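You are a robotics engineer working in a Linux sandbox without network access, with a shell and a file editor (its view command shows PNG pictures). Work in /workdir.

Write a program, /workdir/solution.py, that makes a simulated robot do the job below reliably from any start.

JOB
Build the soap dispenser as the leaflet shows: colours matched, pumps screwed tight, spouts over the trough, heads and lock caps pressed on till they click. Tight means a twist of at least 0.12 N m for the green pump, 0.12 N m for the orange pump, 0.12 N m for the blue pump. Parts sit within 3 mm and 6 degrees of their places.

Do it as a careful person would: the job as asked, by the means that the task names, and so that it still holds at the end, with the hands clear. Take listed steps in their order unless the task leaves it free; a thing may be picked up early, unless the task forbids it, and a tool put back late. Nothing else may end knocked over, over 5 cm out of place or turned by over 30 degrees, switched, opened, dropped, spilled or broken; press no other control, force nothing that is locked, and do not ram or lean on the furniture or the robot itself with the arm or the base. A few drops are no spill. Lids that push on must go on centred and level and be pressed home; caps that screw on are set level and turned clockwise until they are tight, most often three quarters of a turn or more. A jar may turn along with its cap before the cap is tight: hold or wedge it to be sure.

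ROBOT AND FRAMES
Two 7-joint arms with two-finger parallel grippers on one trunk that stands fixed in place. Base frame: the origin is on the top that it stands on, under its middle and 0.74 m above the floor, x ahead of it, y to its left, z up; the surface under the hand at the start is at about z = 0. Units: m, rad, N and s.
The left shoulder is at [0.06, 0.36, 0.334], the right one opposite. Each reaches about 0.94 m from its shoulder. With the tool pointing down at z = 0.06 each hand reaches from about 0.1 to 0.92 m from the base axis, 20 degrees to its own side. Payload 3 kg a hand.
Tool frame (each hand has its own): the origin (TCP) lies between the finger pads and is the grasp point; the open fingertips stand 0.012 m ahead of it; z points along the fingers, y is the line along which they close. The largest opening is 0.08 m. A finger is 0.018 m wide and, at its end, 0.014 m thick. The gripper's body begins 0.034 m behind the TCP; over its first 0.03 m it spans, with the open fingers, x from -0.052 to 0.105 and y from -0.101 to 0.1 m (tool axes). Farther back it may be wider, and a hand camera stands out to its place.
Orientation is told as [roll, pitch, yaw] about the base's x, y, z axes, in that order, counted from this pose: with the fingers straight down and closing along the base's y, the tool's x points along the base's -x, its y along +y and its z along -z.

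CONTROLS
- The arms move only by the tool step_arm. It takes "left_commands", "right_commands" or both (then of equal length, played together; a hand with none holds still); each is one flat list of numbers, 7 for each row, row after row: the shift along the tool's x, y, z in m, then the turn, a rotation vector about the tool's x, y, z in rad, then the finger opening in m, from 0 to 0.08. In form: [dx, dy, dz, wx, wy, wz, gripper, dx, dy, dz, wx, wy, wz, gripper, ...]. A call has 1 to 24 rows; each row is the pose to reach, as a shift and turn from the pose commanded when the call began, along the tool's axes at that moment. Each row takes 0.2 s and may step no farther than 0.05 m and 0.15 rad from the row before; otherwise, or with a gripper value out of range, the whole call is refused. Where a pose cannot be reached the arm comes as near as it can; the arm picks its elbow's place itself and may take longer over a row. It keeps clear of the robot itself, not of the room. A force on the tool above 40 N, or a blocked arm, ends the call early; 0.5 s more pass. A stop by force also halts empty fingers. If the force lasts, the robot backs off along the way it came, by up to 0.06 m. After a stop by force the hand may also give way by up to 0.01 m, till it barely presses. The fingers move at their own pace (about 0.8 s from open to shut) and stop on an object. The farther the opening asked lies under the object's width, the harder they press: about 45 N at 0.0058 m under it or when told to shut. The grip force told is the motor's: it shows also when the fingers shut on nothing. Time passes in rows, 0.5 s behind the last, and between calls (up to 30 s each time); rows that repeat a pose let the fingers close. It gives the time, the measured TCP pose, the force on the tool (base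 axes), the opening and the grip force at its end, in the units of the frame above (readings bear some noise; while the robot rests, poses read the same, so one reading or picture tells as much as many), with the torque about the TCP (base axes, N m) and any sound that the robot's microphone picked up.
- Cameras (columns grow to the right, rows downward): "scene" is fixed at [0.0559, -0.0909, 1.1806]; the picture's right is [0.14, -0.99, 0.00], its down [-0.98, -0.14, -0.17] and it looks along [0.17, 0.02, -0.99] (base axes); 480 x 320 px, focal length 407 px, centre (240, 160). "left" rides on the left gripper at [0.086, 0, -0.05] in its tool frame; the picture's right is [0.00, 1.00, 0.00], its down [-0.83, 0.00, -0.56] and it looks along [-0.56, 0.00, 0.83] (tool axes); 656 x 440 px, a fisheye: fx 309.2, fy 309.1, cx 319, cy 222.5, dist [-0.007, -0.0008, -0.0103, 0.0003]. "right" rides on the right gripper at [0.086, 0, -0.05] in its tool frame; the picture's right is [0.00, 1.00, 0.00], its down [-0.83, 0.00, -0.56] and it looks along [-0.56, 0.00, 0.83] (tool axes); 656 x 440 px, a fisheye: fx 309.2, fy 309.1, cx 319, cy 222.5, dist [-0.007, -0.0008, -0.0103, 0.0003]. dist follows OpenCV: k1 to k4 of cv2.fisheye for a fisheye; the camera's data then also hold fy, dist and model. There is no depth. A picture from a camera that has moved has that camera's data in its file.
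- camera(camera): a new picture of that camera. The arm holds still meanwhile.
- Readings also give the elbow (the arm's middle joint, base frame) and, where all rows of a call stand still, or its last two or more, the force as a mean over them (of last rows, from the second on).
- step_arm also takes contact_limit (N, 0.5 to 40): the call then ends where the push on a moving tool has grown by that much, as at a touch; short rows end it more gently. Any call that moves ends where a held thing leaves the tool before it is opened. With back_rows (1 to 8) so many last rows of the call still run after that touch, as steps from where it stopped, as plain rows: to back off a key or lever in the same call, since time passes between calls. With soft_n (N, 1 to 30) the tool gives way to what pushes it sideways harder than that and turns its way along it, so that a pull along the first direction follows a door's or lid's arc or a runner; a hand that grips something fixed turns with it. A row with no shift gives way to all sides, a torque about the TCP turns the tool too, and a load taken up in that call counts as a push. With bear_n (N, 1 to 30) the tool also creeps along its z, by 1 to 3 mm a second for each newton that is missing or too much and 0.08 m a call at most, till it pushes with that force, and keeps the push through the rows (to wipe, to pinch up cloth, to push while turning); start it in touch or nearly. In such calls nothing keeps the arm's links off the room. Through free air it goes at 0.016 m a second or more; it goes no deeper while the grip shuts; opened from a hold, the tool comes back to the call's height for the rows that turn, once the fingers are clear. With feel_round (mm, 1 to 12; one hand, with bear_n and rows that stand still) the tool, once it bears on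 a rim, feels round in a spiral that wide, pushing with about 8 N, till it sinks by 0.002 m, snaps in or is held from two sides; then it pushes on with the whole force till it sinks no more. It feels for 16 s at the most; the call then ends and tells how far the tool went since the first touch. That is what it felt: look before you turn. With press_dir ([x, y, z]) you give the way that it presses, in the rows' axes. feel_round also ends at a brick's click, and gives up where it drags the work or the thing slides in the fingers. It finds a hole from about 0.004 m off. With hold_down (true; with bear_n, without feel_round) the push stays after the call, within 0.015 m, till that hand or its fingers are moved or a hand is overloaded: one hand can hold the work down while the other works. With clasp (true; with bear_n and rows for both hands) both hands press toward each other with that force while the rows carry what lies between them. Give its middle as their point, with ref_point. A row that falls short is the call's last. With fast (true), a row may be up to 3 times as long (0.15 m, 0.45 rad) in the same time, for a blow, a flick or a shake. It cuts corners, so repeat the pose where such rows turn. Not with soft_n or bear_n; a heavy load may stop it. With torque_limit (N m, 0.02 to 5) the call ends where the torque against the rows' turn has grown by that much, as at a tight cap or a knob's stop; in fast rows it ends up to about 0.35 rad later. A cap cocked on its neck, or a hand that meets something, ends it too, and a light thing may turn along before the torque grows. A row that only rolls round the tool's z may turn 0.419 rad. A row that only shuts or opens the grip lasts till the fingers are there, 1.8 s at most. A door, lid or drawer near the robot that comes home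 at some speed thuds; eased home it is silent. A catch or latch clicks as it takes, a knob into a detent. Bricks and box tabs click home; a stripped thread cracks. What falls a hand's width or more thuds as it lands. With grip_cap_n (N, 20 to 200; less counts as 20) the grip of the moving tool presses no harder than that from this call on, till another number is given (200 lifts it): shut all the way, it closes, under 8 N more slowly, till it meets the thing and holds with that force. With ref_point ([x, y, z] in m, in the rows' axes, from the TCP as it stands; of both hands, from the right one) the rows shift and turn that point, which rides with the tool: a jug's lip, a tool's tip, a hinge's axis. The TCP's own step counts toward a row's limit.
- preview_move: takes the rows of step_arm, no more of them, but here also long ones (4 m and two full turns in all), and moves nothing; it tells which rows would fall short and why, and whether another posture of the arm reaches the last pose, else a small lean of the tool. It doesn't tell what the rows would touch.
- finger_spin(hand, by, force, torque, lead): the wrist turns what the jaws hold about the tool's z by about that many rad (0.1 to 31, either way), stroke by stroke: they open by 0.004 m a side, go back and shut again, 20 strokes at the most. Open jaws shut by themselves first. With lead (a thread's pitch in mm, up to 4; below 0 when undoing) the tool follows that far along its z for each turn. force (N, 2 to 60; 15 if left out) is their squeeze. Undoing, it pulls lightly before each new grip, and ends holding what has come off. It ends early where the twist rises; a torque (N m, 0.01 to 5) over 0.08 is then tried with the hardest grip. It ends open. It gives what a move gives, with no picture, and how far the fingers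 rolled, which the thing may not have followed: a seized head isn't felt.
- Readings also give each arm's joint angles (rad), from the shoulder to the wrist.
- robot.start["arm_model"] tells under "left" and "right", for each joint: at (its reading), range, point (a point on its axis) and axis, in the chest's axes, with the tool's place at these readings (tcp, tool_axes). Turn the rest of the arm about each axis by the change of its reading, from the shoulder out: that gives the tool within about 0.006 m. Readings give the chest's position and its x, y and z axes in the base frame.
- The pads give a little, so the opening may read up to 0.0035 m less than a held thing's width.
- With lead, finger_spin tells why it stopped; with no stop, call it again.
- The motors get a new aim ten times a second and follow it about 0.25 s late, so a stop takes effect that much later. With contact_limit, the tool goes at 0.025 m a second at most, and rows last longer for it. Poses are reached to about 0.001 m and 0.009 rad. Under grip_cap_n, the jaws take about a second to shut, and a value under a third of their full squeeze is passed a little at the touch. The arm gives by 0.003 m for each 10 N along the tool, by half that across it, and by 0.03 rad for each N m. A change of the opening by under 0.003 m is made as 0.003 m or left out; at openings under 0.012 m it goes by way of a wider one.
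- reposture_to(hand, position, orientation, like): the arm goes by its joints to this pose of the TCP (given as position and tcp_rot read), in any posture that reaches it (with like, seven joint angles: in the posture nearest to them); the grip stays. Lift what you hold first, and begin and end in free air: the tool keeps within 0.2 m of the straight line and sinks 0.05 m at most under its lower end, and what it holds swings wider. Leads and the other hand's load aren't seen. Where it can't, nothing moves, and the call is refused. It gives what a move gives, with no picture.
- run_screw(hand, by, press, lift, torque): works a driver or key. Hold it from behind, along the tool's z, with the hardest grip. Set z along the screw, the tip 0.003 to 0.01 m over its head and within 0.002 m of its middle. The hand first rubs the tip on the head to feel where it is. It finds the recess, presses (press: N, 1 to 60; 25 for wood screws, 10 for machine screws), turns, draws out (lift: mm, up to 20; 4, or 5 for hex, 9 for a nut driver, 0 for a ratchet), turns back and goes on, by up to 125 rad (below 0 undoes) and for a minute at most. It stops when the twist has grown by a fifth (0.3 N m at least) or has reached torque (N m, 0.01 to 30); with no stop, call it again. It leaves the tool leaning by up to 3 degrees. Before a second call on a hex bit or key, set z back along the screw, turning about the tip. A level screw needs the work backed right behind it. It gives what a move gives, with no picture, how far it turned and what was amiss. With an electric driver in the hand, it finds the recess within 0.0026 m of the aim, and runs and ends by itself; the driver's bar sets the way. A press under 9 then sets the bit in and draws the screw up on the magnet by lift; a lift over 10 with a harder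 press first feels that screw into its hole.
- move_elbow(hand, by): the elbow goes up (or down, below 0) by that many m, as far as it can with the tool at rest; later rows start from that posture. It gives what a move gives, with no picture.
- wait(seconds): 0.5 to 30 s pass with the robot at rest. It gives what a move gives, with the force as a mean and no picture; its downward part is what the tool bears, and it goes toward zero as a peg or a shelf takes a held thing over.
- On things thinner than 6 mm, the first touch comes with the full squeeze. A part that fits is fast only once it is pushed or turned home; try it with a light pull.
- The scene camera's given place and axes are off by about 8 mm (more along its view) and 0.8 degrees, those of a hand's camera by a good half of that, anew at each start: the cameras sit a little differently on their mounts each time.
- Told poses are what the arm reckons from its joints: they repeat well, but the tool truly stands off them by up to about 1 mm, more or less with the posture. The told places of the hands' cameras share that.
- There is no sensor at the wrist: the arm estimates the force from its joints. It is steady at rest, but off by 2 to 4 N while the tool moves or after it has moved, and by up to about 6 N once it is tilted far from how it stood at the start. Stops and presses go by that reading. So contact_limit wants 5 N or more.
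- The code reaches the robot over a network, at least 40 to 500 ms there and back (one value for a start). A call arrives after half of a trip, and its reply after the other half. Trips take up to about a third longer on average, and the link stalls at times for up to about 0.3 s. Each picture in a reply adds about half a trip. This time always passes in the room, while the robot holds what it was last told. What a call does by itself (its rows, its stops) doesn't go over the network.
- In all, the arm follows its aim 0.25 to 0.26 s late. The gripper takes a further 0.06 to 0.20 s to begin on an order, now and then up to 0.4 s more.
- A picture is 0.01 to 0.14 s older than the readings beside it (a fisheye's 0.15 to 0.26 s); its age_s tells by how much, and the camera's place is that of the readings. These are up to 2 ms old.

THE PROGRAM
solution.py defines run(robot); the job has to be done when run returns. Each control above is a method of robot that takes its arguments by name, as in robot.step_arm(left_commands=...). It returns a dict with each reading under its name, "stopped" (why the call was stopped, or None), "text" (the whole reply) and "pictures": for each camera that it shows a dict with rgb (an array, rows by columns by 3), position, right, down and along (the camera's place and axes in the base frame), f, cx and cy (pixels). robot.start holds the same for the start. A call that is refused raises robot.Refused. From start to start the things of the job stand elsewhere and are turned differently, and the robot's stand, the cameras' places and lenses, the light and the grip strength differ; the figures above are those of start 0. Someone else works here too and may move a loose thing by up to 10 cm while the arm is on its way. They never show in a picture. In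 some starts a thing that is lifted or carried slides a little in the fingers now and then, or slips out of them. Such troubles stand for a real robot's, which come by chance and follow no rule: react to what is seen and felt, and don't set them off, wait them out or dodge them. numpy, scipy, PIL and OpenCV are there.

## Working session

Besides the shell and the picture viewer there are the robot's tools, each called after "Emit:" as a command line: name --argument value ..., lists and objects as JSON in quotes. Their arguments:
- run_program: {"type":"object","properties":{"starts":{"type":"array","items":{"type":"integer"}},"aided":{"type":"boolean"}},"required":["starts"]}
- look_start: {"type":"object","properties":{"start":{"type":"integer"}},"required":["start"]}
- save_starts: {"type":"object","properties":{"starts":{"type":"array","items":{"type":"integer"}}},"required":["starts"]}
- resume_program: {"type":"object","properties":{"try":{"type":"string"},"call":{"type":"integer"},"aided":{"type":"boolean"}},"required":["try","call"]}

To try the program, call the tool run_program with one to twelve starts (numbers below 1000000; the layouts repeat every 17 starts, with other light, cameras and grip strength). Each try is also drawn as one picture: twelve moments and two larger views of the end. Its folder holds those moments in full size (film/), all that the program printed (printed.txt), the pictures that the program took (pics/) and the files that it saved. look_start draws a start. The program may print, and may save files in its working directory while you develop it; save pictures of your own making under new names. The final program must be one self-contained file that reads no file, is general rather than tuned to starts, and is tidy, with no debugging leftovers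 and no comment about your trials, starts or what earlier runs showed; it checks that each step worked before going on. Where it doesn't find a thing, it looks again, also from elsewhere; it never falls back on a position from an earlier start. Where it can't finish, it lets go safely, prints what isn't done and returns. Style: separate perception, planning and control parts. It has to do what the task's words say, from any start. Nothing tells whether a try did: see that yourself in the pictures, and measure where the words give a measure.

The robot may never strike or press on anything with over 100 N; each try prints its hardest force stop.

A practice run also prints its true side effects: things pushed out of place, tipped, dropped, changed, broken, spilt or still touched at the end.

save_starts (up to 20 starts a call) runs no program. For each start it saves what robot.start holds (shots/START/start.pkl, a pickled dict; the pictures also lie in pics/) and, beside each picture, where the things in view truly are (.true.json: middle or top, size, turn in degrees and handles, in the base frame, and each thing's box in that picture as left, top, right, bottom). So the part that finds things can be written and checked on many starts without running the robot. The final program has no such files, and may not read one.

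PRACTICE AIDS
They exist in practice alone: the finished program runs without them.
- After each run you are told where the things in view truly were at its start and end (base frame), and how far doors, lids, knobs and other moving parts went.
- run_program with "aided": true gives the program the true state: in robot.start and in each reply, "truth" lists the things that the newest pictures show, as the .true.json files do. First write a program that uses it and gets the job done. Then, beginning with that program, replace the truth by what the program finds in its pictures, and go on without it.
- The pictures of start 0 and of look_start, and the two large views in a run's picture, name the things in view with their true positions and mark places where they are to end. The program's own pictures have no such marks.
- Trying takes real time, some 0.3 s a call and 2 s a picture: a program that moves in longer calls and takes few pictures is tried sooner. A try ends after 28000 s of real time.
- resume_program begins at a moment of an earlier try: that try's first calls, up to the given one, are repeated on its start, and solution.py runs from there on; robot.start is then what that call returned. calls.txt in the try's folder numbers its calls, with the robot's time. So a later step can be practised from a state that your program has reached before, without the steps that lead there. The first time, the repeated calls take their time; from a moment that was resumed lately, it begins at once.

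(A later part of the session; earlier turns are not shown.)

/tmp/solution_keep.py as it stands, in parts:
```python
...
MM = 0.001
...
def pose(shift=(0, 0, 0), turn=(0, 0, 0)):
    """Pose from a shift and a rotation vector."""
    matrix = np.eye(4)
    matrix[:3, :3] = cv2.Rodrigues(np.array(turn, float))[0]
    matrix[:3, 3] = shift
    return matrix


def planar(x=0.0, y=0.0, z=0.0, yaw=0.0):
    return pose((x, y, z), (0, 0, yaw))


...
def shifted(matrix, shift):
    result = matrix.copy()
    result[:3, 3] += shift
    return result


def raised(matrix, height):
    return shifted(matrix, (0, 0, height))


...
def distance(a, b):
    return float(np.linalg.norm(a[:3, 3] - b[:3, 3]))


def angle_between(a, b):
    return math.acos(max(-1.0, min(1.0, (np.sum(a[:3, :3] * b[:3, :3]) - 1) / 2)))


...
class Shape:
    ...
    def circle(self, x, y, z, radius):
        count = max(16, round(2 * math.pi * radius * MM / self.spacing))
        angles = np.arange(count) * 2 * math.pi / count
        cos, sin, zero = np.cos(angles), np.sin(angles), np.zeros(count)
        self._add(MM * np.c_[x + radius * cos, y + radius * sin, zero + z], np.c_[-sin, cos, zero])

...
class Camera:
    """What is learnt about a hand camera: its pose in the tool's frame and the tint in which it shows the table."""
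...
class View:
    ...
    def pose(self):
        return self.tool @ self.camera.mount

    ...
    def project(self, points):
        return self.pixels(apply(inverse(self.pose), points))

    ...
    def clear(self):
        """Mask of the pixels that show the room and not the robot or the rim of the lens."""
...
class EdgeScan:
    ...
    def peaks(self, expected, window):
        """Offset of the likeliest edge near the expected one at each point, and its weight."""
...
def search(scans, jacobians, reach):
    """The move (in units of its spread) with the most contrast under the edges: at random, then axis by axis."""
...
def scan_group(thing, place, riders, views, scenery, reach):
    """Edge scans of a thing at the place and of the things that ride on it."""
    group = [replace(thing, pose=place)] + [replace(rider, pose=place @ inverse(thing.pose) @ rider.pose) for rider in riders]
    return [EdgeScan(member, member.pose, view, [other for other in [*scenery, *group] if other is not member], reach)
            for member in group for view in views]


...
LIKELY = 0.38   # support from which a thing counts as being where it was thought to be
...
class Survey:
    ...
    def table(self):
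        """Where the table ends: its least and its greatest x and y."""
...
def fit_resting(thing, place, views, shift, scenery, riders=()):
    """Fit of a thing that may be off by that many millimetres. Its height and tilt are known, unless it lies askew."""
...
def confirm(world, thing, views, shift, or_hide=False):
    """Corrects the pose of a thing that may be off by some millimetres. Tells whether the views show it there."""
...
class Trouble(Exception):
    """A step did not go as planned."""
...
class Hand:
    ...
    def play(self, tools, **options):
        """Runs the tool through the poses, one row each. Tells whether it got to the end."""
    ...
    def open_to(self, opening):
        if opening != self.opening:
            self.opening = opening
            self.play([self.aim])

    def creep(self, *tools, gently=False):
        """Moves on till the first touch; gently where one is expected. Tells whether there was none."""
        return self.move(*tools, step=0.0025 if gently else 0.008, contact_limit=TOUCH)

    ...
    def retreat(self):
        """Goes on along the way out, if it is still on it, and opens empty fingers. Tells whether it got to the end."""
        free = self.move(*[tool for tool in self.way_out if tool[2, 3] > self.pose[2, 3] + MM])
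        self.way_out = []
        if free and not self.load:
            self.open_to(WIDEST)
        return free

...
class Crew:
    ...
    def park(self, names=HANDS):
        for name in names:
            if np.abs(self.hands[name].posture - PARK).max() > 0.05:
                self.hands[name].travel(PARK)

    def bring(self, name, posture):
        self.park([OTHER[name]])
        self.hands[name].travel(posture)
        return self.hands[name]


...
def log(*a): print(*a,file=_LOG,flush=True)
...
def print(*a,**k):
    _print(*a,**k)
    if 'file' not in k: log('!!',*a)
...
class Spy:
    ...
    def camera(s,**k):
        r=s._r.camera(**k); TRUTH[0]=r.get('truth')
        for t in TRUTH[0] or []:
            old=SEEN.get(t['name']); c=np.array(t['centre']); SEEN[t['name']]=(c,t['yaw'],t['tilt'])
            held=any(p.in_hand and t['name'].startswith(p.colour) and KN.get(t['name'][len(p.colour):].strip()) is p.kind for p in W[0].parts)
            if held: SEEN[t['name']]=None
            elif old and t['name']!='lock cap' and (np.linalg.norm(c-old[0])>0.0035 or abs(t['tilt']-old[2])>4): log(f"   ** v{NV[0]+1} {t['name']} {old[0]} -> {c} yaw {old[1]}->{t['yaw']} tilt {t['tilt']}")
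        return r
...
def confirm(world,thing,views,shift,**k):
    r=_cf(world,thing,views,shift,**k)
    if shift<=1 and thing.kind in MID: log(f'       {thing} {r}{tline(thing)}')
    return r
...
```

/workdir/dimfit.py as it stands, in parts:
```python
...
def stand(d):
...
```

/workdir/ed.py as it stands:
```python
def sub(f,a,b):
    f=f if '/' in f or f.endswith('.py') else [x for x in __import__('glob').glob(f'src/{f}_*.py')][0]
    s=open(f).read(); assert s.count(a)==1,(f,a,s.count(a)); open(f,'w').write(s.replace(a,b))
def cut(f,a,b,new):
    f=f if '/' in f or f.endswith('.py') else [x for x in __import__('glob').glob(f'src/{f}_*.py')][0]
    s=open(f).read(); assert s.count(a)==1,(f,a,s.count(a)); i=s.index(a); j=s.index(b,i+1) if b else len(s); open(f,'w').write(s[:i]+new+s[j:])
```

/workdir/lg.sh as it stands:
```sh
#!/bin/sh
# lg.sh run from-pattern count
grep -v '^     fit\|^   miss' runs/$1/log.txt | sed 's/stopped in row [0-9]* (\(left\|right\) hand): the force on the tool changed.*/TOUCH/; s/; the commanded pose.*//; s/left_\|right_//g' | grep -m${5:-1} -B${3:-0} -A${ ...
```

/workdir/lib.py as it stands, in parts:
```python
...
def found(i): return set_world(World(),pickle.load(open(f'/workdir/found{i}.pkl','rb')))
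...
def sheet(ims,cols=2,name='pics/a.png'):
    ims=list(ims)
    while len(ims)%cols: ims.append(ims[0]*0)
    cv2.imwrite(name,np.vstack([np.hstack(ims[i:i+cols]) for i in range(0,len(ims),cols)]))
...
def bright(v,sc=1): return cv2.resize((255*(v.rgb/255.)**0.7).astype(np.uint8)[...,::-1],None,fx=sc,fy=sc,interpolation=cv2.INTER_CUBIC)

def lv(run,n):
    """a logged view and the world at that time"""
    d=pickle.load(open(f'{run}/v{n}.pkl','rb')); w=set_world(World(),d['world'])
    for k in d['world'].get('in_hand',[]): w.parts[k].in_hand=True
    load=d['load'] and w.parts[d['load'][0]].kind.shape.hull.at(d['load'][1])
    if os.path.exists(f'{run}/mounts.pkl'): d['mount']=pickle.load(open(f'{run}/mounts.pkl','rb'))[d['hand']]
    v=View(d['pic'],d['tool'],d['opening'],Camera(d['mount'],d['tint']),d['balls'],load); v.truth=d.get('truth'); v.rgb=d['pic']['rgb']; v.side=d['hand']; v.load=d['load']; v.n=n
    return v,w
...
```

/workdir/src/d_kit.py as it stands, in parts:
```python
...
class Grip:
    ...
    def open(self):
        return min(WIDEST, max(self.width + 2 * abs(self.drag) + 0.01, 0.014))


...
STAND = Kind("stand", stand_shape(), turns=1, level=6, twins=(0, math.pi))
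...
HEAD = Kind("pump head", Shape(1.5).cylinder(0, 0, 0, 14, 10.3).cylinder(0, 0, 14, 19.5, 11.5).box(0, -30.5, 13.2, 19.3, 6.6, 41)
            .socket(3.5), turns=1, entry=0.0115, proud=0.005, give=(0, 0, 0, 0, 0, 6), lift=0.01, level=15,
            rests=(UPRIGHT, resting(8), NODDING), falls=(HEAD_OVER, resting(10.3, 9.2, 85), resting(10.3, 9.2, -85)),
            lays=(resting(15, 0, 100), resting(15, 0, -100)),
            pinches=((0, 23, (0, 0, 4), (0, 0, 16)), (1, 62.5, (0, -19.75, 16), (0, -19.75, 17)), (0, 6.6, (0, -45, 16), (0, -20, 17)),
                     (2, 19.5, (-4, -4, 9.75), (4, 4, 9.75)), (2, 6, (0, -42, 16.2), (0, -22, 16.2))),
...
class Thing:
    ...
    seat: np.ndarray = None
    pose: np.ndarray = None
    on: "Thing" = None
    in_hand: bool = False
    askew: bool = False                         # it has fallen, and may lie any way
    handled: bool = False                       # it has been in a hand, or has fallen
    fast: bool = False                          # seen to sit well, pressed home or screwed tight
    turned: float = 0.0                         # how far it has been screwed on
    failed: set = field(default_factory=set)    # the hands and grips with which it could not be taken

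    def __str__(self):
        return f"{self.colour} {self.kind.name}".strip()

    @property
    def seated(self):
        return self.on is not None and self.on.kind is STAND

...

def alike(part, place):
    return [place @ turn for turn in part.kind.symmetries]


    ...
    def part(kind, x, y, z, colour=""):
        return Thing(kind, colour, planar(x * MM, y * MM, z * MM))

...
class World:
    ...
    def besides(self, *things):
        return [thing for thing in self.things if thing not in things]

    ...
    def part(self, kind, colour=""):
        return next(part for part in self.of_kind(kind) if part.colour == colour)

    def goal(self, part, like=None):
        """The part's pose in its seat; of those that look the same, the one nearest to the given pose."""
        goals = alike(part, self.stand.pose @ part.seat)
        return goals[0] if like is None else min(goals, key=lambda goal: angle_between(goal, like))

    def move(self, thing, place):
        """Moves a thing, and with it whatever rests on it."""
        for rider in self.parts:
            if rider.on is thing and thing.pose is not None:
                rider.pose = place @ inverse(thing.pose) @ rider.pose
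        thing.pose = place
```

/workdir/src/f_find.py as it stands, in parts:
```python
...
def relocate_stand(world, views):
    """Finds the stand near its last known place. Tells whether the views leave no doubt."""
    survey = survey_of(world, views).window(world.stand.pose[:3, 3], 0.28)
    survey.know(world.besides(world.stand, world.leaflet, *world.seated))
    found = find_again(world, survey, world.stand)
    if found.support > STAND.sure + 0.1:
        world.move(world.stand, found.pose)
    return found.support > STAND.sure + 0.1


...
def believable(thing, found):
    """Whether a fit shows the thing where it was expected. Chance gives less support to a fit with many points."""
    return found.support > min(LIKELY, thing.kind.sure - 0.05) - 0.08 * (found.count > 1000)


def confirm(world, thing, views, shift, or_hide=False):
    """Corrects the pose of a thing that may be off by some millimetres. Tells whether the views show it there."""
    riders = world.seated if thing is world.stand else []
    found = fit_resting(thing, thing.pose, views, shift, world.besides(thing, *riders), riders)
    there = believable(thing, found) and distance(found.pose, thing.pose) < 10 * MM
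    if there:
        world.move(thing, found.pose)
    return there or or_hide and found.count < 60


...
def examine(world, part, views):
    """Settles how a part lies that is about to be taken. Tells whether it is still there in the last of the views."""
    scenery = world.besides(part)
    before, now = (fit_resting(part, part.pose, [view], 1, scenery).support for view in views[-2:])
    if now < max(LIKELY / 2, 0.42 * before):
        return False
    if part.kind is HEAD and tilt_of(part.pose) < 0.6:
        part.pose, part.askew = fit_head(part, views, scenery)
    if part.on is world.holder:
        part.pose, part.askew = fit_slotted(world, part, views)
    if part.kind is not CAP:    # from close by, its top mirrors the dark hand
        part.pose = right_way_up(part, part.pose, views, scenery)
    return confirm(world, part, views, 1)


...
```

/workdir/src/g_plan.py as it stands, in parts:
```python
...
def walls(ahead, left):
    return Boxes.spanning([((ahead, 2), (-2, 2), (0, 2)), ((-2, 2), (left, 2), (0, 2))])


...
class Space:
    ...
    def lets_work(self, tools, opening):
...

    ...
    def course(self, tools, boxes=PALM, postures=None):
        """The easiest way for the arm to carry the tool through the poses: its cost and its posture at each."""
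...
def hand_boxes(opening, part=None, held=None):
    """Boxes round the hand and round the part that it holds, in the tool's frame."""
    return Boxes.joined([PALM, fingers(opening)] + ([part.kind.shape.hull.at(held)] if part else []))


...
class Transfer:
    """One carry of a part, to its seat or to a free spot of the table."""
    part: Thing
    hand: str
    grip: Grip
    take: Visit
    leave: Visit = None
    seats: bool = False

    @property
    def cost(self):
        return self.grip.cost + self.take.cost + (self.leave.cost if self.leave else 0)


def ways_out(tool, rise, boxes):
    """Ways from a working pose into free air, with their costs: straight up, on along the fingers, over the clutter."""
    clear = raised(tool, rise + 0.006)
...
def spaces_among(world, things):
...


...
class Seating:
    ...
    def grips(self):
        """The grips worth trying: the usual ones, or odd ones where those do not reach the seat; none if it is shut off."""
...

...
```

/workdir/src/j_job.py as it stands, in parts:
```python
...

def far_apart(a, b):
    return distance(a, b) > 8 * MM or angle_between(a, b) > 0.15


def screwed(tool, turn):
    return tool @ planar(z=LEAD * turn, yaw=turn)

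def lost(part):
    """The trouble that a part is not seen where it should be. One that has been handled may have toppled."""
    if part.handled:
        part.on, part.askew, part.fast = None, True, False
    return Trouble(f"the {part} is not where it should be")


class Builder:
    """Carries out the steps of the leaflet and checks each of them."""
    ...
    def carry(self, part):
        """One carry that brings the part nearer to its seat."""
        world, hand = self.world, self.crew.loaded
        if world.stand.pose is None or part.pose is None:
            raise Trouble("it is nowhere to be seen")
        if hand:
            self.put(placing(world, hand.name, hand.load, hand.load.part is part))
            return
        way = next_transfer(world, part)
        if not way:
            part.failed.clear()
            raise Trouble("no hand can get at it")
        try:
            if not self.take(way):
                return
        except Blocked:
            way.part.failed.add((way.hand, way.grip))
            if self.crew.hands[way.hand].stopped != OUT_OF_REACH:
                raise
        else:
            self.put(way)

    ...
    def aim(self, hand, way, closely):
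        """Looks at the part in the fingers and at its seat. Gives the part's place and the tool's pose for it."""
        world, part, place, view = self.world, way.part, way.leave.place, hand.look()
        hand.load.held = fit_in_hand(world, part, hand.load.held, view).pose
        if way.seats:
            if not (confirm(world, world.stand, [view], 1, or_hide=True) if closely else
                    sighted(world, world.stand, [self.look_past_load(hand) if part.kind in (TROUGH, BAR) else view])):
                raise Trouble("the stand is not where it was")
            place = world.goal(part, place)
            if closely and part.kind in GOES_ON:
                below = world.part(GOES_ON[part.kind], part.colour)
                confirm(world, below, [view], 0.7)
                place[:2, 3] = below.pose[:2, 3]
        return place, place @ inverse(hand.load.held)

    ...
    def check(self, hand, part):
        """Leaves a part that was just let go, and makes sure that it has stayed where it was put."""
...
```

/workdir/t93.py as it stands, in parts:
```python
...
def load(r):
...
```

```bash
cd /workdir; cat lib.py | head -70; cat > t131.py <<'E'
from lib import *
run='runs/'+sys.argv[1]; ims=[]
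for n in sys.argv[2:]:
    v,w=lv(run,int(n))
    riders=w.seated; st=w.stand
    f=fit_resting(st,st.pose,[v],1,w.besides(st,*riders),riders)
    scans=scan_group(st,f.pose,riders,[v],w.besides(st,*riders),4)
    im=cv2.resize(bright(v),None,fx=1.5,fy=1.5)
    for t,s in zip([st]+riders,scans):
        if not len(s.points): continue
        off,stg=s.peaks(np.zeros(len(s.points)),1.1); ok=(stg>0.15)&(np.abs(off)<0.9)
        print(n,t,len(ok),round(ok.mean(),2))
        for p,o in zip(v.project(s.points),ok): cv2.circle(im,tuple((p*1.5+0.25).round().astype(int)),1,(0,255,0) if o else (255,0,0),-1)
    print(n,f.support,f.count); ims.append(im)
sheet(ims,2)
E
python t131.py 042_start88 195 197
```

```text
import os,glob,pickle,time,sys,warnings
import numpy as np
for _f in sorted(glob.glob('/workdir/src/*.py')): exec(compile(open(_f).read(),_f,'exec'))
DEBUG=False
np.set_printoptions(precision=4,suppress=True,linewidth=170)
BASEBALLS=np.array([(0.06,y,z,0.08) for y in(-.36,.36) for z in(0.05,0.14,0.22,0.3)])
def told(p):
    T=np.eye(4); T[:3,:3]=Rotation.from_matrix(np.c_[p['right'],p['down'],p['along']]).as_matrix(); T[:3,3]=p['position']; return T
def oldview(run,n,mount=None,opening=0.08):
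    d=pickle.load(open(f'{run}/{n}.pkl','rb')); p=d['pic']; tool=np.eye(4); tool[:3,3],tool[:3,:3]=d['pose']
    M=np.eye(4); M[:3,:3]=np.c_[(0,1,0),(-0.8267,0,-0.5627),(-0.5627,0,0.8267)]; M[:3,:3]=Rotation.from_matrix(M[:3,:3]).as_matrix(); M[:3,3]=(0.086,0,-0.05)
    v=View(p,told(p)@inverse(M),opening,Camera(M,None) if mount is None else mount,BASEBALLS); v.rgb=p['rgb']
    if v.camera.table_tint is None: v.camera.table_tint=mode_tint(v)
    v.x=0; v.name=n; v.truth=d.get('truth'); return v
def show(T): return f'{(T[:3,3]*1000).round(2)} yaw {np.degrees(yaw_of(T)):.2f} tilt {np.degrees(tilt_of(T)):.2f}'
def overlay(items,size=(480,360),cols=4,name='pics/a.png',pad=12,whole=False):
    """items: (view,[(kind,pose)...],scenery,label)"""
    ims=[]
    for v,things,scen,label in items:
        uvs=[v.project(EdgeScan(k,P,v,scen,2).points) for k,P in things]; uv=np.vstack(uvs+[np.zeros((0,2))])
        if not len(uv) or whole: lo,hi=np.array([0,0.]),np.array([656,440.])
        else: lo,hi=uv.min(0)-pad,uv.max(0)+pad
        sc=min(size[0]/(hi-lo)[0],size[1]/(hi-lo)[1]); c=(lo+hi)/2
        M=np.array([[-sc,0,size[0]/2+sc*c[0]],[0,-sc,size[1]/2+sc*c[1]]])
        im=cv2.warpAffine(v.rgb,M,size,flags=cv2.INTER_CUBIC); im=(255*(im/255.)**0.7).astype(np.uint8)
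        for u,col in zip(uvs,itertools.cycle([(255,0,60),(255,255,0),(0,255,255)])):
            for q in u@M[:,:2].T+M[:,2]: cv2.circle(im,(int(q[0]*16),int(q[1]*16)),12,col,-1,cv2.LINE_AA,4)
        cv2.putText(im,label,(3,14),0,0.5,(255,255,0)); ims.append(im)
    cols=min(cols,len(ims))
    while len(ims)%cols: ims.append(ims[0]*0)
    cv2.imwrite(name,np.vstack([np.hstack(ims[i:i+cols]) for i in range(0,len(ims),cols)])[...,::-1])

def mode_tint(v):
    t=v.raw_tint.values[20:-20:3,100:-100:3].reshape(-1,2); c=np.median(t,0)
    for r in(0.1,0.06,0.04,0.03,0.03): c=t[np.linalg.norm(t-c,axis=1)<r].mean(0)
    return c

def views_of(f,told=False):
    cams={}; V=[]
    for d in pickle.load(open(f,'rb')):
        cam=cams.setdefault(d['hand'],Camera(d['told'] if told else d['mount'],d['tint']))
        v=View(d['pic'],d['tool'],0.08,cam,d['balls']); v.rgb=d['pic']['rgb']; v.side=d['hand']; V.append(v)
    return V

def survey_views(run):
    cams={}; out={}
    for f in ('mid','cal_left','cal_right','high'):
        out[f]=[]
        for d in pickle.load(open(f'{run}/{f}.pkl','rb')):
            cam=cams.setdefault(d['hand'],Camera(d['mount'],d['tint']))
            if f.startswith('cal'): cam.mount=d['mount']
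            v=View(d['pic'],d['tool'],0.08,cam,d['balls']); v.rgb=d['pic']['rgb']; v.side=d['hand']; out[f].append(v)
    return out
def srun(i): return sorted(glob.glob(f'runs/02[0-2]_start{i}/mid.pkl'))[-1][:-8]
def set_world(w,d):
    w.table=d['table']; w.room=walls(*w.table[1]); w.postures={h:PARK for h in HANDS}
    for t,(P,on) in zip(w.fixtures+w.parts,d['things']): t.pose=P; t.on=None if on is None else w.fixtures[on]
    for k in d.get('askew',[]): w.parts[k].askew=True
    for k in d.get('in_hand',[]): w.parts[k].in_hand=True
    return w
def mkviews(L):
    cams={}; V=[]
    for d in L:
        v=View(d['pic'],d['tool'],d.get('opening',0.08),cams.setdefault(d['hand'],Camera(d['mount'],d['tint'])),d['balls']); v.rgb=d['pic']['rgb']; v.side=d['hand']; V.append(v)
    return V
def wdict(w): return dict(table=w.table,things=[(t.pose,None if t.on is None else w.fixtures.index(t.on)) for t in w.fixtures+w.parts])
Ls=pickle.load(open('/workdir/layouts.pkl','rb'))
def err(i,t):
    o=[]
    if t.pose is None: return (999,0)
195 stand 80 0.42
195 orange bottle 24 0.38
195 blue bottle 112 0.21
195 lock bar 142 0.37
195 0.37281235746175656 358
197 stand 361 0.44
197 green name plate 16 0.19
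197 trough 44 0.07
197 green bottle 107 0.16
197 orange bottle 106 0.35
197 blue bottle 105 0.34
197 lock bar 325 0.38
197 lock cap 124 0.37
197 0.5707532017456076 1186
```

View /workdir/pics/a.png

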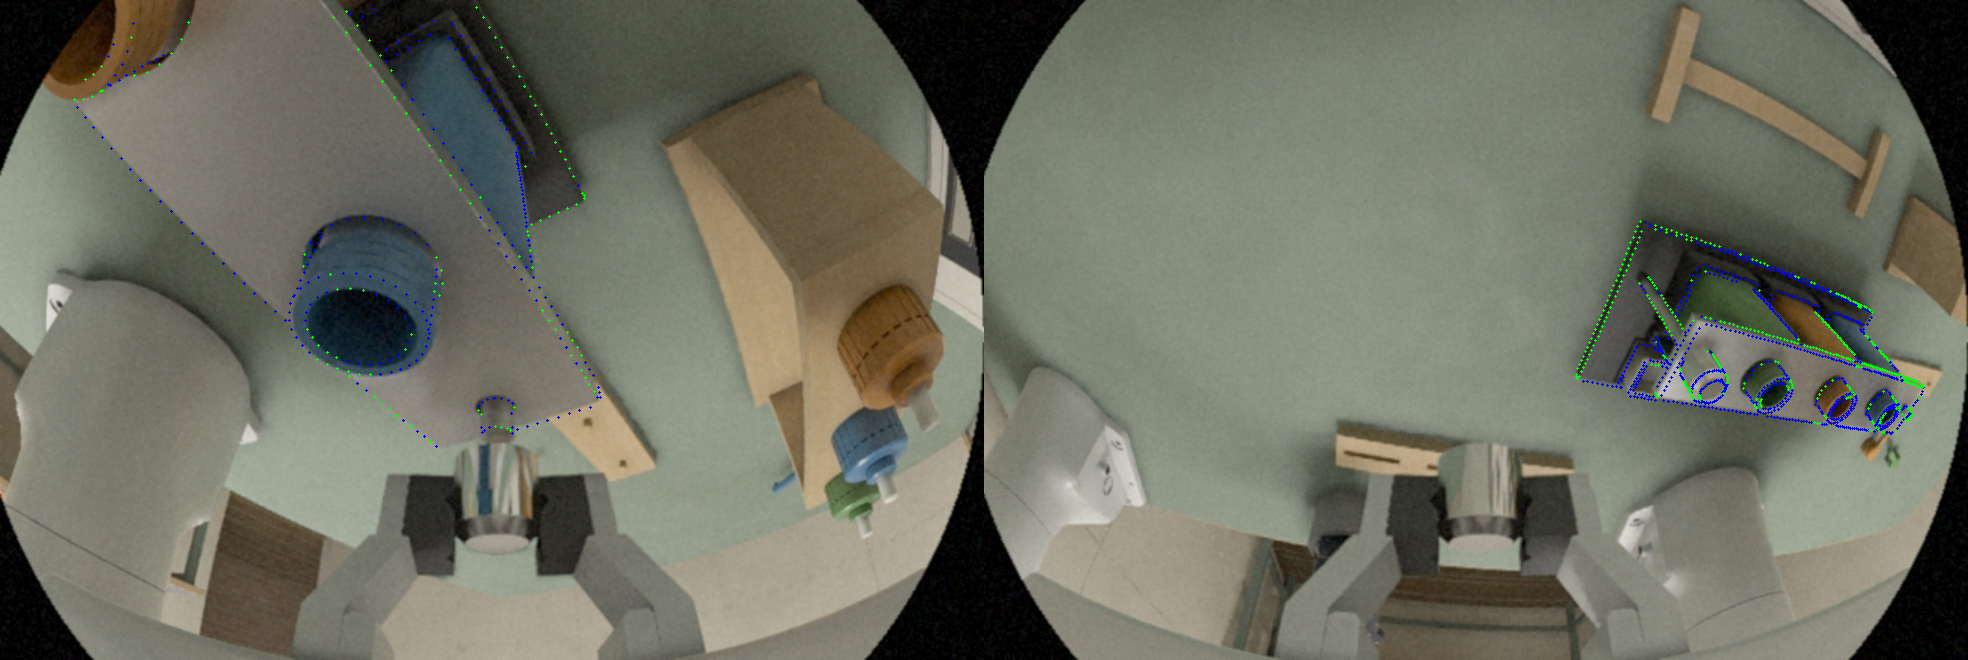

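```bash
cd /workdir; cat > t132.py <<'E'
import re,glob,numpy as np
ok=[]
for f in sorted(glob.glob('runs/0[34]*/log.txt')):
    L=open(f).read().split('\n')
    for i,l in enumerate(L):
        m=re.match(r'     fit v(\d+) stand (\S+) \[(\S+) (\S+) .*\] (\S+)/(\d+)',l)
        if not m: continue
        nxt=L[i+1]; 
        t=re.match(r' +stand (\w+) T\[(\S+), (\S+),',nxt)
        if m[2]=='1.0' and t and 'hand v'+m[1] in L[i-1]:
            e=np.hypot(float(t[2]),float(t[3]))
            if t[1]=='False' or e>4 or (float(m[5])<0.42 and int(m[6])>=60): print(f[5:16],m[1],t[1],m[5],m[6],'err %.1f'%e,'shift %.1f'%np.hypot(float(m[3]),float(m[4])))
            else: ok.append(float(m[5]))
print(len(ok),np.percentile(ok,[1,5,25,50]))
print('--- first looks that failed')
for f in sorted(glob.glob('runs/0[34]*/log.txt')):
    L=open(f).read().split('\n')
    for i,l in enumerate(L):
        if 'stand is not where' in l:
            j=max(k for k in range(i) if re.match(r'     fit v\d+ stand',L[k]))
            s=next((x for x in L[i:i+40] if 'seek' in x or x.startswith('locate')),'')
            mv=any('** v' in x and 'dispenser stand' in x for x in L[max(0,i-12):i+10])
            print(f[5:16],L[j].strip()[4:],'MOVED' if mv else '',s[:14])
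E
python t132.py | cut -c1-120
```

```text
037_start51 92 False 0.00 0 err 1.1 shift 0.0
037_start51 111 False 0.00 0 err 0.9 shift 0.0
038_start68 64 True 0.47 426 err 4.4 shift 3.6
038_start72 128 True 0.41 581 err 2.7 shift 0.4
038_start73 184 True 0.40 955 err 1.4 shift 0.6
039_start78 110 True 0.38 520 err 1.6 shift 0.4
039_start79 98 True 0.38 431 err 0.6 shift 0.5
040_start81 104 False 0.37 360 err 0.4 shift 1.8
040_start83 247 True 0.41 594 err 1.3 shift 0.4
040_start83 252 True 0.41 693 err 0.3 shift 0.4
040_start83 288 False 0.36 965 err 0.4 shift 0.4
040_start83 312 False 0.38 561 err 0.4 shift 0.6
040_start83 317 True 0.39 556 err 0.1 shift 0.1
042_start86 154 True 0.39 626 err 0.5 shift 0.4
042_start88 195 False 0.37 358 err 1.7 shift 0.4
042_start88 219 False 0.34 320 err 1.7 shift 0.6
042_start88 245 False 0.34 355 err 1.4 shift 0.6
042_start88 269 False 0.35 329 err 1.6 shift 0.4
042_start88 295 False 0.36 363 err 1.7 shift 0.5
042_start88 319 False 0.32 318 err 1.7 shift 0.6
042_start88 342 False 0.33 362 err 1.7 shift 0.4
042_start88 366 True 0.39 316 err 2.0 shift 0.3
632 [0.42   0.46   0.5575 0.63  ]
--- first looks that failed
037_start51 v92 stand 1.0 [0.0 0.0 0.0|0.0 0.0 0.0] 0.00/0     seek False 
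037_start51 v111 stand 1.0 [0.0 0.0 0.0|0.0 0.0 0.0] 0.00/0     seek False 
038_start64 v81 stand 3.0 [0.0 0.0 0.0|0.0 0.0 0.0] 0.00/0     seek True [
038_start64 v85 stand 3.0 [0.0 0.0 0.0|0.0 0.0 0.0] 0.00/0     seek True [
038_start66 v170 stand 3.0 [-2.7 5.5 -0.0|0.0 0.0 0.1] 0.34/117     seek True [
038_start72 v83 stand 3.0 [-4.6 4.1 0.1|0.0 0.0 0.4] 0.26/104     seek True [
038_start73 v186 stand 3.0 [-0.1 -0.8 0.2|0.0 0.0 -0.1] 0.37/1289  locate 7 14 do
039_start80 v109 stand 3.0 [0.0 0.0 0.0|0.0 0.0 0.0] 0.00/0     seek True [
040_start81 v104 stand 1.0 [-1.8 0.4 -0.7|0.0 0.0 -0.4] 0.37/360     seek True [
040_start83 v288 stand 1.0 [0.2 -0.3 -0.2|0.0 0.0 -0.2] 0.36/965     seek True [
040_start83 v312 stand 1.0 [0.2 -0.6 -1.0|0.0 0.0 0.2] 0.38/561     seek True [
042_start88 v195 stand 1.0 [0.3 0.2 -0.5|0.0 0.0 0.1] 0.37/358     seek False 
042_start88 v219 stand 1.0 [0.5 0.4 0.2|0.0 0.0 -0.4] 0.34/320     seek False 
042_start88 v245 stand 1.0 [0.6 -0.1 -0.4|0.0 0.0 0.2] 0.34/355     seek False 
042_start88 v269 stand 1.0 [0.3 0.3 0.3|0.0 0.0 -0.4] 0.35/329     seek False 
042_start88 v295 stand 1.0 [0.5 0.0 -0.5|0.0 0.0 0.1] 0.36/363     seek False 
042_start88 v319 stand 1.0 [0.4 0.5 0.0|0.0 0.0 -0.8] 0.32/318     seek False 
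042_start88 v342 stand 1.0 [0.3 0.3 -0.3|0.0 0.0 0.1] 0.33/362     seek False 
```

```bash
cd /workdir; cat > t133.py <<'E'
from lib import *
import re
rng=np.random.default_rng(0); C=[]
for f in sorted(glob.glob('runs/042*/log.txt')):
    L=open(f).read().split('\n')
    for i,l in enumerate(L):
        m=re.match(r'     fit v(\d+) stand 1.0 ',l)
        if m and 'hand v'+m[1] in L[i-1]: C.append((f[:-8],int(m[1])))
out=[]
for k in rng.permutation(len(C))[:110]:
    v,w=lv(*C[k]); st=w.stand; P=st.pose
    r=[]
    for j in range(3):
        a=rng.uniform(0,6.28); d=rng.uniform(0.02,0.1)*(j>0)
        w.move(st,shifted(P,(d*math.cos(a),d*math.sin(a),0)))
        f=fit_resting(st,st.pose,[v],1,w.besides(st,*w.seated),w.seated); r+=[f.support,f.count]
    out.append(r)
out=np.array(out); t=out[:,0][out[:,1]>=60]; s=np.r_[out[:,2],out[:,4]]; n=np.r_[out[:,3],out[:,5]]
print('true',np.percentile(t,[0,5,50])); print('moved',len(s),(n<60).sum(),np.percentile(s[n>=60],[5,50,75,90,95,99,100]))
E
time python t133.py
```

```text
true [0.3338 0.47   0.6423]
moved 220 1 [0.0374 0.174  0.2381 0.3114 0.3772 0.4516 0.5101]
real	1m5.812s
user	1m37.545s
sys	0m0.322s
```

```bash
cd /workdir; python - <<'E'
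from ed import *
sub('f','''def confirm(world, thing, views, shift, or_hide=False):
    """Corrects the pose of a thing that may be off by some millimetres. Tells whether the views show it there."""''','''def confirm(world, thing, views, shift, just_seen=False):
    """Corrects the pose of a thing that may be off by some millimetres. Tells whether the views show it there.

    For a thing that has just been seen there, it is enough that they do not speak against it.
    """''')
sub('f','''    return there or or_hide and found.count < 60''','''    return there or just_seen and (found.count < 60 or found.support > 0.75 * LIKELY)''')
sub('j','or_hide=True','just_seen=True')
sub('f','''    if found.support > STAND.sure + 0.1:
        world.move(world.stand, found.pose)
    return found.support > STAND.sure + 0.1
''','''    sure = found.support > STAND.sure + 0.1 * (distance(found.pose, world.stand.pose) > 5 * MM)
    if sure:
        world.move(world.stand, found.pose)
    return sure
''')
E
W=190 ./lg.sh 042_start88 "^!! .* plate" 7 5 4
```

```text
       lock cap True T[153.5, 345.2, 0.3] yaw0.0 tilt0/0
       lock cap True T[153.5, 345.2, 0.3] yaw0.0 tilt0/0
     t=303.4 z=36.8 F=[ 1.4  0.5 -0.5] Tz=0.06 w=0.0799  out of reach
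== t=303.4 cpu=136 take lock cap left grip#-1 5.2+0.9+0.2 RELAY [540.0 290.0 0.0|-0.0 -0.0 -90.0]
       lock cap True T[150.9, 345.8, 0.3] yaw0.0 tilt0/0
       lock cap True T[150.5, 345.3, 0.3] yaw0.0 tilt0/0
     t=346.9 z=56.3 F=[ 2.2 -2.3 -1.1] Tz=-0.16 w=0.0348  stopped in row 3 (left hand): the arm was blocked
!! green name plate: something is in the way
== t=346.9 recover False
locate 3 14 doubt ['orange pump head'] moved []
locate 4 16 doubt [] moved []
   recovered t=438.3 cpu=155
== t=438.3 cpu=164 take lock cap left grip#-1 4.0+0.9+0.2 RELAY [500.0 290.0 0.0|0.0 0.0 -75.0]
--
     t=737.2 z=49.4 F=[1.5 1.3 0.2] Tz=-0.03 w=0.0032  TOUCH
   touch [1.1 0.1 9.9|0.2 -0.1 -0.0] short=0.004
     t=741.3 z=42.0 F=[0.2 1.4 1. ] Tz=-0.01 w=0.0032  stopped in row 5 (left hand): it sank and bears again, or is held from two sides
   seated [-2.0 0.9 4.3|0.2 -0.1 0.1] fast=False
       stand True T[-1.0, -0.6, 0.5] yaw0.4 tilt0/0
   inseat v81 green name plate [-0.4 -0.5 -0.2|-0.4 -1.0 0.3] T[-0.8, -0.6, -0.0] yaw0.1 tilt0/1
== t=762.8 cpu=225 take orange name plate left grip#2 0.3+0.6+0.3 
!! orange name plate: the orange name plate is not where it should be
== t=776.0 recover False
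locate 5 14 doubt [] moved []
   recovered t=841.7 cpu=232
== t=841.7 cpu=239 take orange name plate left grip#2 0.3+0.7+0.2 
       orange name plate True T[-0.2, 0.6, 0.0] yaw1.3 tilt0/0
--
   touch [-0.1 0.3 4.1|0.1 -0.1 0.2] short=0.004
   seated [-0.1 0.3 4.1|0.1 -0.1 0.2] fast=False
       stand True T[0.2, 0.4, 0.5] yaw0.5 tilt0/0
   inseat v103 orange name plate [-0.3 -0.1 -0.2|-1.2 -0.2 -0.1] T[1.1, -0.3, -0.0] yaw-0.4 tilt0/1
== t=917.6 cpu=276 take blue name plate right grip#45 2.2+0.5+0.8 RELAY [180.0 170.0 0.0|-0.0 -0.0 -135.0]
       blue name plate True T[0.8, 0.1, 0.0] yaw-0.2 tilt0/0
       blue name plate False T[0.8, 0.1, 0.0] yaw-0.2 tilt0/0
!! blue name plate: the blue name plate is not where it should be
== t=966.2 recover False
locate 6 14 doubt [] moved ['lock cap[529.7 247.3 9.4|76.0 57.5 57.5]']
   recovered t=1027.3 cpu=296
== t=1027.3 cpu=307 take blue name plate left grip#45 2.2+0.5+0.5 RELAY [460.0 370.0 0.0|-0.0 -0.0 -135.0]
       blue name plate True T[1.2, 2.5, 0.0] yaw0.2 tilt0/0
!! blue name plate: the blue name plate is not where it should be
== t=1071.1 recover True
locate 7 14 doubt ['lock cap'] moved []
locate 8 16 doubt [] moved ['lock cap[538.4 248.7 0.0|0.0 0.0 0.0]']
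   recovered t=1164.4 cpu=323
== t=1164.4 cpu=338 take blue name plate left grip#45 2.2+0.5+0.4 RELAY [380.0 370.0 0.0|-0.0 -0.0 -135.0]
```

```bash
cd /workdir; W=190 ./lg.sh 042_start85 "^!! " 7 4 3; echo ======; W=190 ./lg.sh 042_start94 "^!! .*head" 7 4 2
```

```text
     t=440.1 z=44.9 F=[-0.7 -1.2  0.2] Tz=-0.21 w=0.0032  stopped in row 5 (right hand): it sank and bears again, or is held from two sides
   seated [-1.4 -0.7 3.5|-0.6 -0.9 -0.2] fast=False
       stand True T[-0.2, 0.5, 0.5] yaw-0.3 tilt0/0
   inseat v60 blue name plate [-0.5 -0.2 0.1|0.5 -1.6 0.2] T[0.3, -0.5, -0.3] yaw0.5 tilt0/2
== t=460.9 cpu=126 take trough left grip#0 0.0+0.2+0.2 
       trough True T[0.2, 0.4, 0.5] yaw0.7 tilt0/0
   ** v62 drip trough [0.419 0.169 0.009] -> [0.344 0.191 0.009] yaw -95.0->-93.0 tilt 0
!! trough: the trough is not where it should be
== t=482.3 recover False
locate 3 14 doubt [] moved ['trough[343.4 190.4 0.0|0.0 0.0 86.5]']
   recovered t=534.9 cpu=135
== t=534.9 cpu=141 take trough right grip#12 0.6+0.1+0.3 
--
       stand True T[-0.2, 0.7, 0.5] yaw-0.4 tilt0/0
     t=654.2 z=94.2 F=[-1.9  1.3  1.3] Tz=-0.07 w=0.0454  TOUCH
   touch [0.4 0.2 -0.0|-0.1 -0.1 -0.2] short=0
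   seated [0.4 0.2 -0.0|-0.1 -0.1 -0.2] fast=False
       stand True T[-0.4, 0.6, 0.5] yaw-0.4 tilt0/0
   inseat v91 green bottle [-0.5 0.5 -0.1|-0.2 0.2 0.1] T[0.6, 0.1, -0.1] yaw-0.5 tilt0/0
== t=672.4 cpu=158 take orange bottle right grip#0 0.0+0.4+0.6 
!! orange bottle: the orange bottle is not where it should be
== t=685.2 recover False
locate 4 14 doubt [] moved []
   recovered t=738.7 cpu=169
== t=738.7 cpu=174 take orange bottle right grip#0 0.0+0.4+0.6 
!! orange bottle: the orange bottle is not where it should be
== t=760.5 recover True
locate 5 14 doubt [] moved []
   recovered t=814.8 cpu=191
== t=814.8 cpu=198 take orange bottle right grip#0 0.0+0.4+0.6 
======
     test Tz 0.50 -> 0.57 lag 0.022 z=118.5
     test Tz 0.57 -> 0.53 lag 0.020 z=118.4
   screwed t=1482.7
== t=1482.7 cpu=187 take green pump head right grip#12 0.6+0.2+0.3 
   ** v131 blue pump [0.349 0.157 0.092] -> [0.349 0.158 0.086] yaw -103.0->-104.0 tilt 0
       green pump head True T[0.5, -0.2, 0.0] yaw-0.9 tilt0/0
   ** v132 green pump head [ 0.196 -0.093  0.01 ] -> [ 0.194 -0.033  0.01 ] yaw 134.0->141.0 tilt 0
!! green pump head: the green pump head is not where it should be
== t=1496.3 recover False
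locate 3 14 doubt [] moved ['green pump head[181.0 -49.8 0.0|0.0 0.0 142.0]']
   recovered t=1554.9 cpu=198
== t=1554.9 cpu=200 take green pump head right grip#10 0.3+0.5+0.2 
```

```bash
cd /workdir; for r in 88:plate 85:bottle; do grep -B5 "^!! .*${r#*:}.*should be" runs/042_start${r%:*}/log.txt | cut -c1-130; done; echo; grep -h "^!!" runs/042_*/log.txt | sed 's/\(green\|orange\|blue\) //g' | sort | uniq -c | sort -rn
```

```text
   inseat v81 green name plate [-0.4 -0.5 -0.2|-0.4 -1.0 0.3] T[-0.8, -0.6, -0.0] yaw0.1 tilt0/1
== t=762.8 cpu=225 take orange name plate left grip#2 0.3+0.6+0.3 
     fit v82 plate holder 3.0 [1.1 -1.3 0.4|0.0 0.0 0.1] 1.00/139
     fit v82 plate holder 1.0 [0.0 -0.0 0.4|0.0 0.0 0.0] 1.00/140
     fit v82 orange name plate 3.0 [-8.8 0.4 -0.1|0.0 0.0 -0.5] 0.37/108
!! orange name plate: the orange name plate is not where it should be
--
     fit v105 blue name plate 1.5 [0.3 -0.0 0.0|-0.2 0.0 -0.0] 0.39/166
     fit v105 blue name plate 1.5 [0.1 -0.1 0.0|0.4 0.0 0.1] 0.00/128
     fit v105 blue name plate 1.5 [1.8 0.3 0.1|-1.3 0.0 -0.3] 0.07/210
     fit v105 blue name plate 1.0 [0.2 0.0 0.0|0.0 0.0 -0.2] 0.38/166
       blue name plate False T[0.8, 0.1, 0.0] yaw-0.2 tilt0/0
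!! blue name plate: the blue name plate is not where it should be
--
     fit v120 blue name plate 3.0 [0.1 -0.1 -0.0|0.0 0.0 -0.3] 0.72/64
     fit v120 blue name plate 1.0 [0.0 -0.0 -0.0|0.0 0.0 0.0] 0.74/64
       blue name plate True T[1.2, 2.5, 0.0] yaw0.2 tilt0/0
     fit v120 blue name plate 1.0 [-0.0 0.0 -0.0|0.0 0.0 0.0] 0.74/64
     fit v121 blue name plate 1.0 [0.4 -0.1 -0.1|0.0 0.0 -0.9] 0.29/102
!! blue name plate: the blue name plate is not where it should be
     fit v91 stand 1.0 [0.0 0.0 0.4|0.0 0.0 -0.0] 0.55/3408
       stand True T[-0.4, 0.6, 0.5] yaw-0.4 tilt0/0
   inseat v91 green bottle [-0.5 0.5 -0.1|-0.2 0.2 0.1] T[0.6, 0.1, -0.1] yaw-0.5 tilt0/0
== t=672.4 cpu=158 take orange bottle right grip#0 0.0+0.4+0.6 
     fit v92 orange bottle 3.0 [-1.2 0.8 0.0|0.0 0.0 0.6] 0.28/266
!! orange bottle: the orange bottle is not where it should be
== t=685.2 recover False
locate 4 14 doubt [] moved []
   recovered t=738.7 cpu=169
== t=738.7 cpu=174 take orange bottle right grip#0 0.0+0.4+0.6 
     fit v107 orange bottle 3.0 [-0.4 -0.1 -0.0|0.0 0.0 -0.3] 0.31/262
!! orange bottle: the orange bottle is not where it should be

     11 !! the dispenser is built
     11 !! lock cap: no hand can get at it
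      7 !! lock cap: the stand is not where it was
      4 !! name plate: it does not sit well
      3 !! pump head: the pump head has slipped out of the fingers
      3 !! name plate: the name plate is not where it should be
      3 !! name plate: the left arm finds no free path
      3 !! bottle: the bottle has slipped out of the fingers
      2 !! name plate: the name plate has slipped out of the fingers
      2 !! name plate: something is in the way
      2 !! name plate: no hand can get at it
      2 !! lock bar: it does not go into its seat
      2 !! bottle: the bottle is not where it should be
      1 !! trough: the trough is not where it should be
      1 !! pump head: the pump head is not where it should be
      1 !! not done: lock cap, lock cap, pump, pump, pump, pump head, pump head, pump head
      1 !! name plate: the fingers missed it
      1 !! lock cap: the lock cap has slipped out of the fingers
      1 !! bottle: the lock cap is not where it should be
      1 !! bottle: the left arm finds no free path
```

```bash
cd /workdir; cat > t134.py <<'E'
import glob,pickle,re,sys,numpy as np
for r in sorted(glob.glob('runs/'+sys.argv[1]+'_start*')):
    vs=sorted(glob.glob(r+'/v*.pkl'),key=lambda f:-int(re.search(r'v(\d+).pkl',f)[1]))[:14]
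    seen={}
    for f in vs:
        for t in pickle.load(open(f,'rb')).get('truth') or []: seen.setdefault(t['name'],t)
    if 'dispenser stand' not in seen: continue
    y=seen['dispenser stand']['yaw']
    print(r[5:],[(round((t['yaw']-y+180)%360-180),t['tilt']) for n,t in sorted(seen.items()) if 'head' in n and t['centre'][2]>0.12])
E
python t134.py '0[34][0289]' | paste - - - | cut -c1-200; tail -3 runs/042_start96/calls.txt | cut -c1-200; ls runs/042_start96 | grep -v pkl
```

```text
030_start38 []	030_start39 []	030_start44 []
032_start36 []	032_start42 []	038_start63 [(0, 0), (0, 0), (0, 0)]
038_start64 [(0, 1), (-1, 0), (-1, 0)]	038_start65 []	038_start66 [(1, 0), (0, 0), (1, 0)]
038_start67 [(-1, 0), (0, 0), (0, 0)]	038_start68 [(-4, 1), (0, 0), (-1, 1)]	038_start69 []
038_start70 [(0, 1), (1, 0), (1, 0)]	038_start71 [(0, 0), (0, 0), (0, 1)]	038_start72 [(0, 1), (1, 0), (1, 0)]
038_start73 [(-1, 0), (1, 0)]	038_start74 [(0, 1), (0, 0), (1, 0)]	039_start75 []
039_start76 [(-1, 0), (-1, 0), (0, 0)]	039_start77 []	039_start78 []
039_start79 [(0, 0), (1, 0), (0, 1)]	039_start80 []	040_start81 [(0, 0), (-1, 0)]
040_start82 [(0, 1)]	040_start83 [(-1, 0), (-1, 0), (0, 0)]	040_start84 []
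042_start85 [(-2, 1), (0, 0), (-1, 0)]	042_start86 [(-1, 1), (0, 0), (-1, 0)]	042_start87 [(1, 1), (0, 0), (1, 0)]
042_start88 [(1, 0), (1, 0), (0, 0)]	042_start89 []	042_start90 [(0, 0), (-1, 0), (1, 0)]
042_start91 [(0, 1), (-1, 0), (0, 0)]	042_start92 [(1, 0), (0, 0), (1, 1)]	042_start93 [(0, 0), (0, 0), (-1, 0)]
042_start94 [(-1, 0), (0, 0), (1, 0)]	042_start95 [(0, 0), (0, 0), (1, 0)]	042_start96 [(-1, 0), (-1, 0), (-7, 1)]
972 1923.3 s step_arm
973 1925.1 s reposture_to
974 1927.1 s reposture_to
calls.txt
film
film.png
log.txt
pics
printed.txt
solution.py
```

```bash
cd /workdir; python - <<'E'
from ed import *
sub('d','''    failed: set = field''','''    misses: int = 0                             # how often it was not made out where it then proved to be
    failed: set = field''')
sub('d','''        """Moves a thing, and with it whatever rests on it."""
''','''        """Moves a thing, and with it whatever rests on it."""
        if thing.pose is not None and far_apart(thing.pose, place):
            thing.misses = 0
''')
sub('j','''def far_apart(a, b):
    return distance(a, b) > 8 * MM or angle_between(a, b) > 0.15


''','')
sub('d','''def alike(part, place):''','''def far_apart(a, b):
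    return distance(a, b) > 8 * MM or angle_between(a, b) > 0.15


def alike(part, place):''')
sub('d','''    @property
    def hull(self):''','''    @property
    def clarity(self):
        """How much of the usual support its fits can be expected to get."""
        return 1 - 0.15 * min(self.misses, 3)

    @property
    def hull(self):''')
sub('f','''found.support > min(LIKELY, thing.kind.sure - 0.05) - 0.08 * (found.count > 1000)''','''found.support > thing.clarity * (min(LIKELY, thing.kind.sure - 0.05) - 0.08 * (found.count > 1000))''')
sub('f','''if now < max(LIKELY / 2, 0.42 * before):''','''if now < part.clarity * max(LIKELY / 2, 0.42 * before):''')
sub('j','''def lost(part):
    """The trouble that a part is not seen where it should be. One that has been handled may have toppled."""
    if part.handled:
        part.on, part.askew, part.fast = None, True, False
    return Trouble(f"the {part} is not where it should be")
''','''def lost(thing):
    """The trouble that a thing is not seen where it should be. One that has been handled may have toppled."""
    thing.misses += 1
    if thing.handled:
        thing.on, thing.askew, thing.fast = None, True, False
    return Trouble(f"the {thing} is not seen where it should be")
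''')
s=open('src/j_job.py').read().replace('raise Trouble("the stand is not where it was")','raise lost(world.stand)'); open('src/j_job.py','w').write(s)
sub('j','''        part.failed.clear()
        self.check(hand, part)''','''        part.failed.clear()
        part.misses = world.stand.misses = 0
        self.check(hand, part)''')
E
cat > dev/e21.py <<'E'
import pickle,glob,re
def run(robot):
    np.set_printoptions(precision=3,suppress=True,linewidth=170)
    b=Builder(robot); w=b.world
    vs=sorted(glob.glob('/workdir/runs/042_start96/v*.pkl'),key=lambda f:-int(re.search(r'v(\d+).pkl',f)[1]))
    for f in vs[:60][::-1]:
        d=pickle.load(open(f,'rb')); b.crew.hands[d['hand']].camera=Camera(d['mount'],d['tint'])
    d=d['world']; w.table=d['table']; w.room=walls(*w.table[1])
    for t,(P,on) in zip(w.fixtures+w.parts,d['things']): t.pose=P; t.on=None if on is None else w.fixtures[on]
    for p in w.parts: p.on=w.stand; p.pose=w.goal(p,p.pose)
    def truth():
        T=robot.camera(camera='scene').get('truth'); print([(t['name'],t['yaw'],t['centre']) for t in T if 'pump' in t['name'] or 'stand' in t['name']])
    truth()
    for head,turn in ((w.part(HEAD,'orange'),0.12),(w.part(HEAD,'green'),-0.12)):
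        best=None
        for hand,space in spaces_among(w,w.besides(head)).items():
            for g in HEAD.grips[9:27:9]+HEAD.grips[27:28]:
                tool=head.pose@g.tool; tools=[tool,raised(tool,0.07)]
                c=space.lets_work(tools,g.open) and space.course(tools,hand_boxes(g.open))
                if c and (not best or c[0]<best[0]): best=(c[0],hand,tools,c[1][-1],g)
        _,name,tools,q,g=best
        h=b.crew.bring(name,q); h.open_to(g.open); h.creep(tools[0]); h.open_to(0); print(head,'w',h.width,h.torque)
        for k in range(4):
            h.play([h.aim@planar(yaw=-turn/4)]*2); print(h.torque,np.degrees(angle_between(h.pose,tools[0])),h.stopped)
        h.open_to(g.open); h.way_out=[raised(h.aim,0.07)]; h.retreat(); b.crew.park(); truth()
E
./mk.sh dev/e21.py
```

```text
(no output)
```

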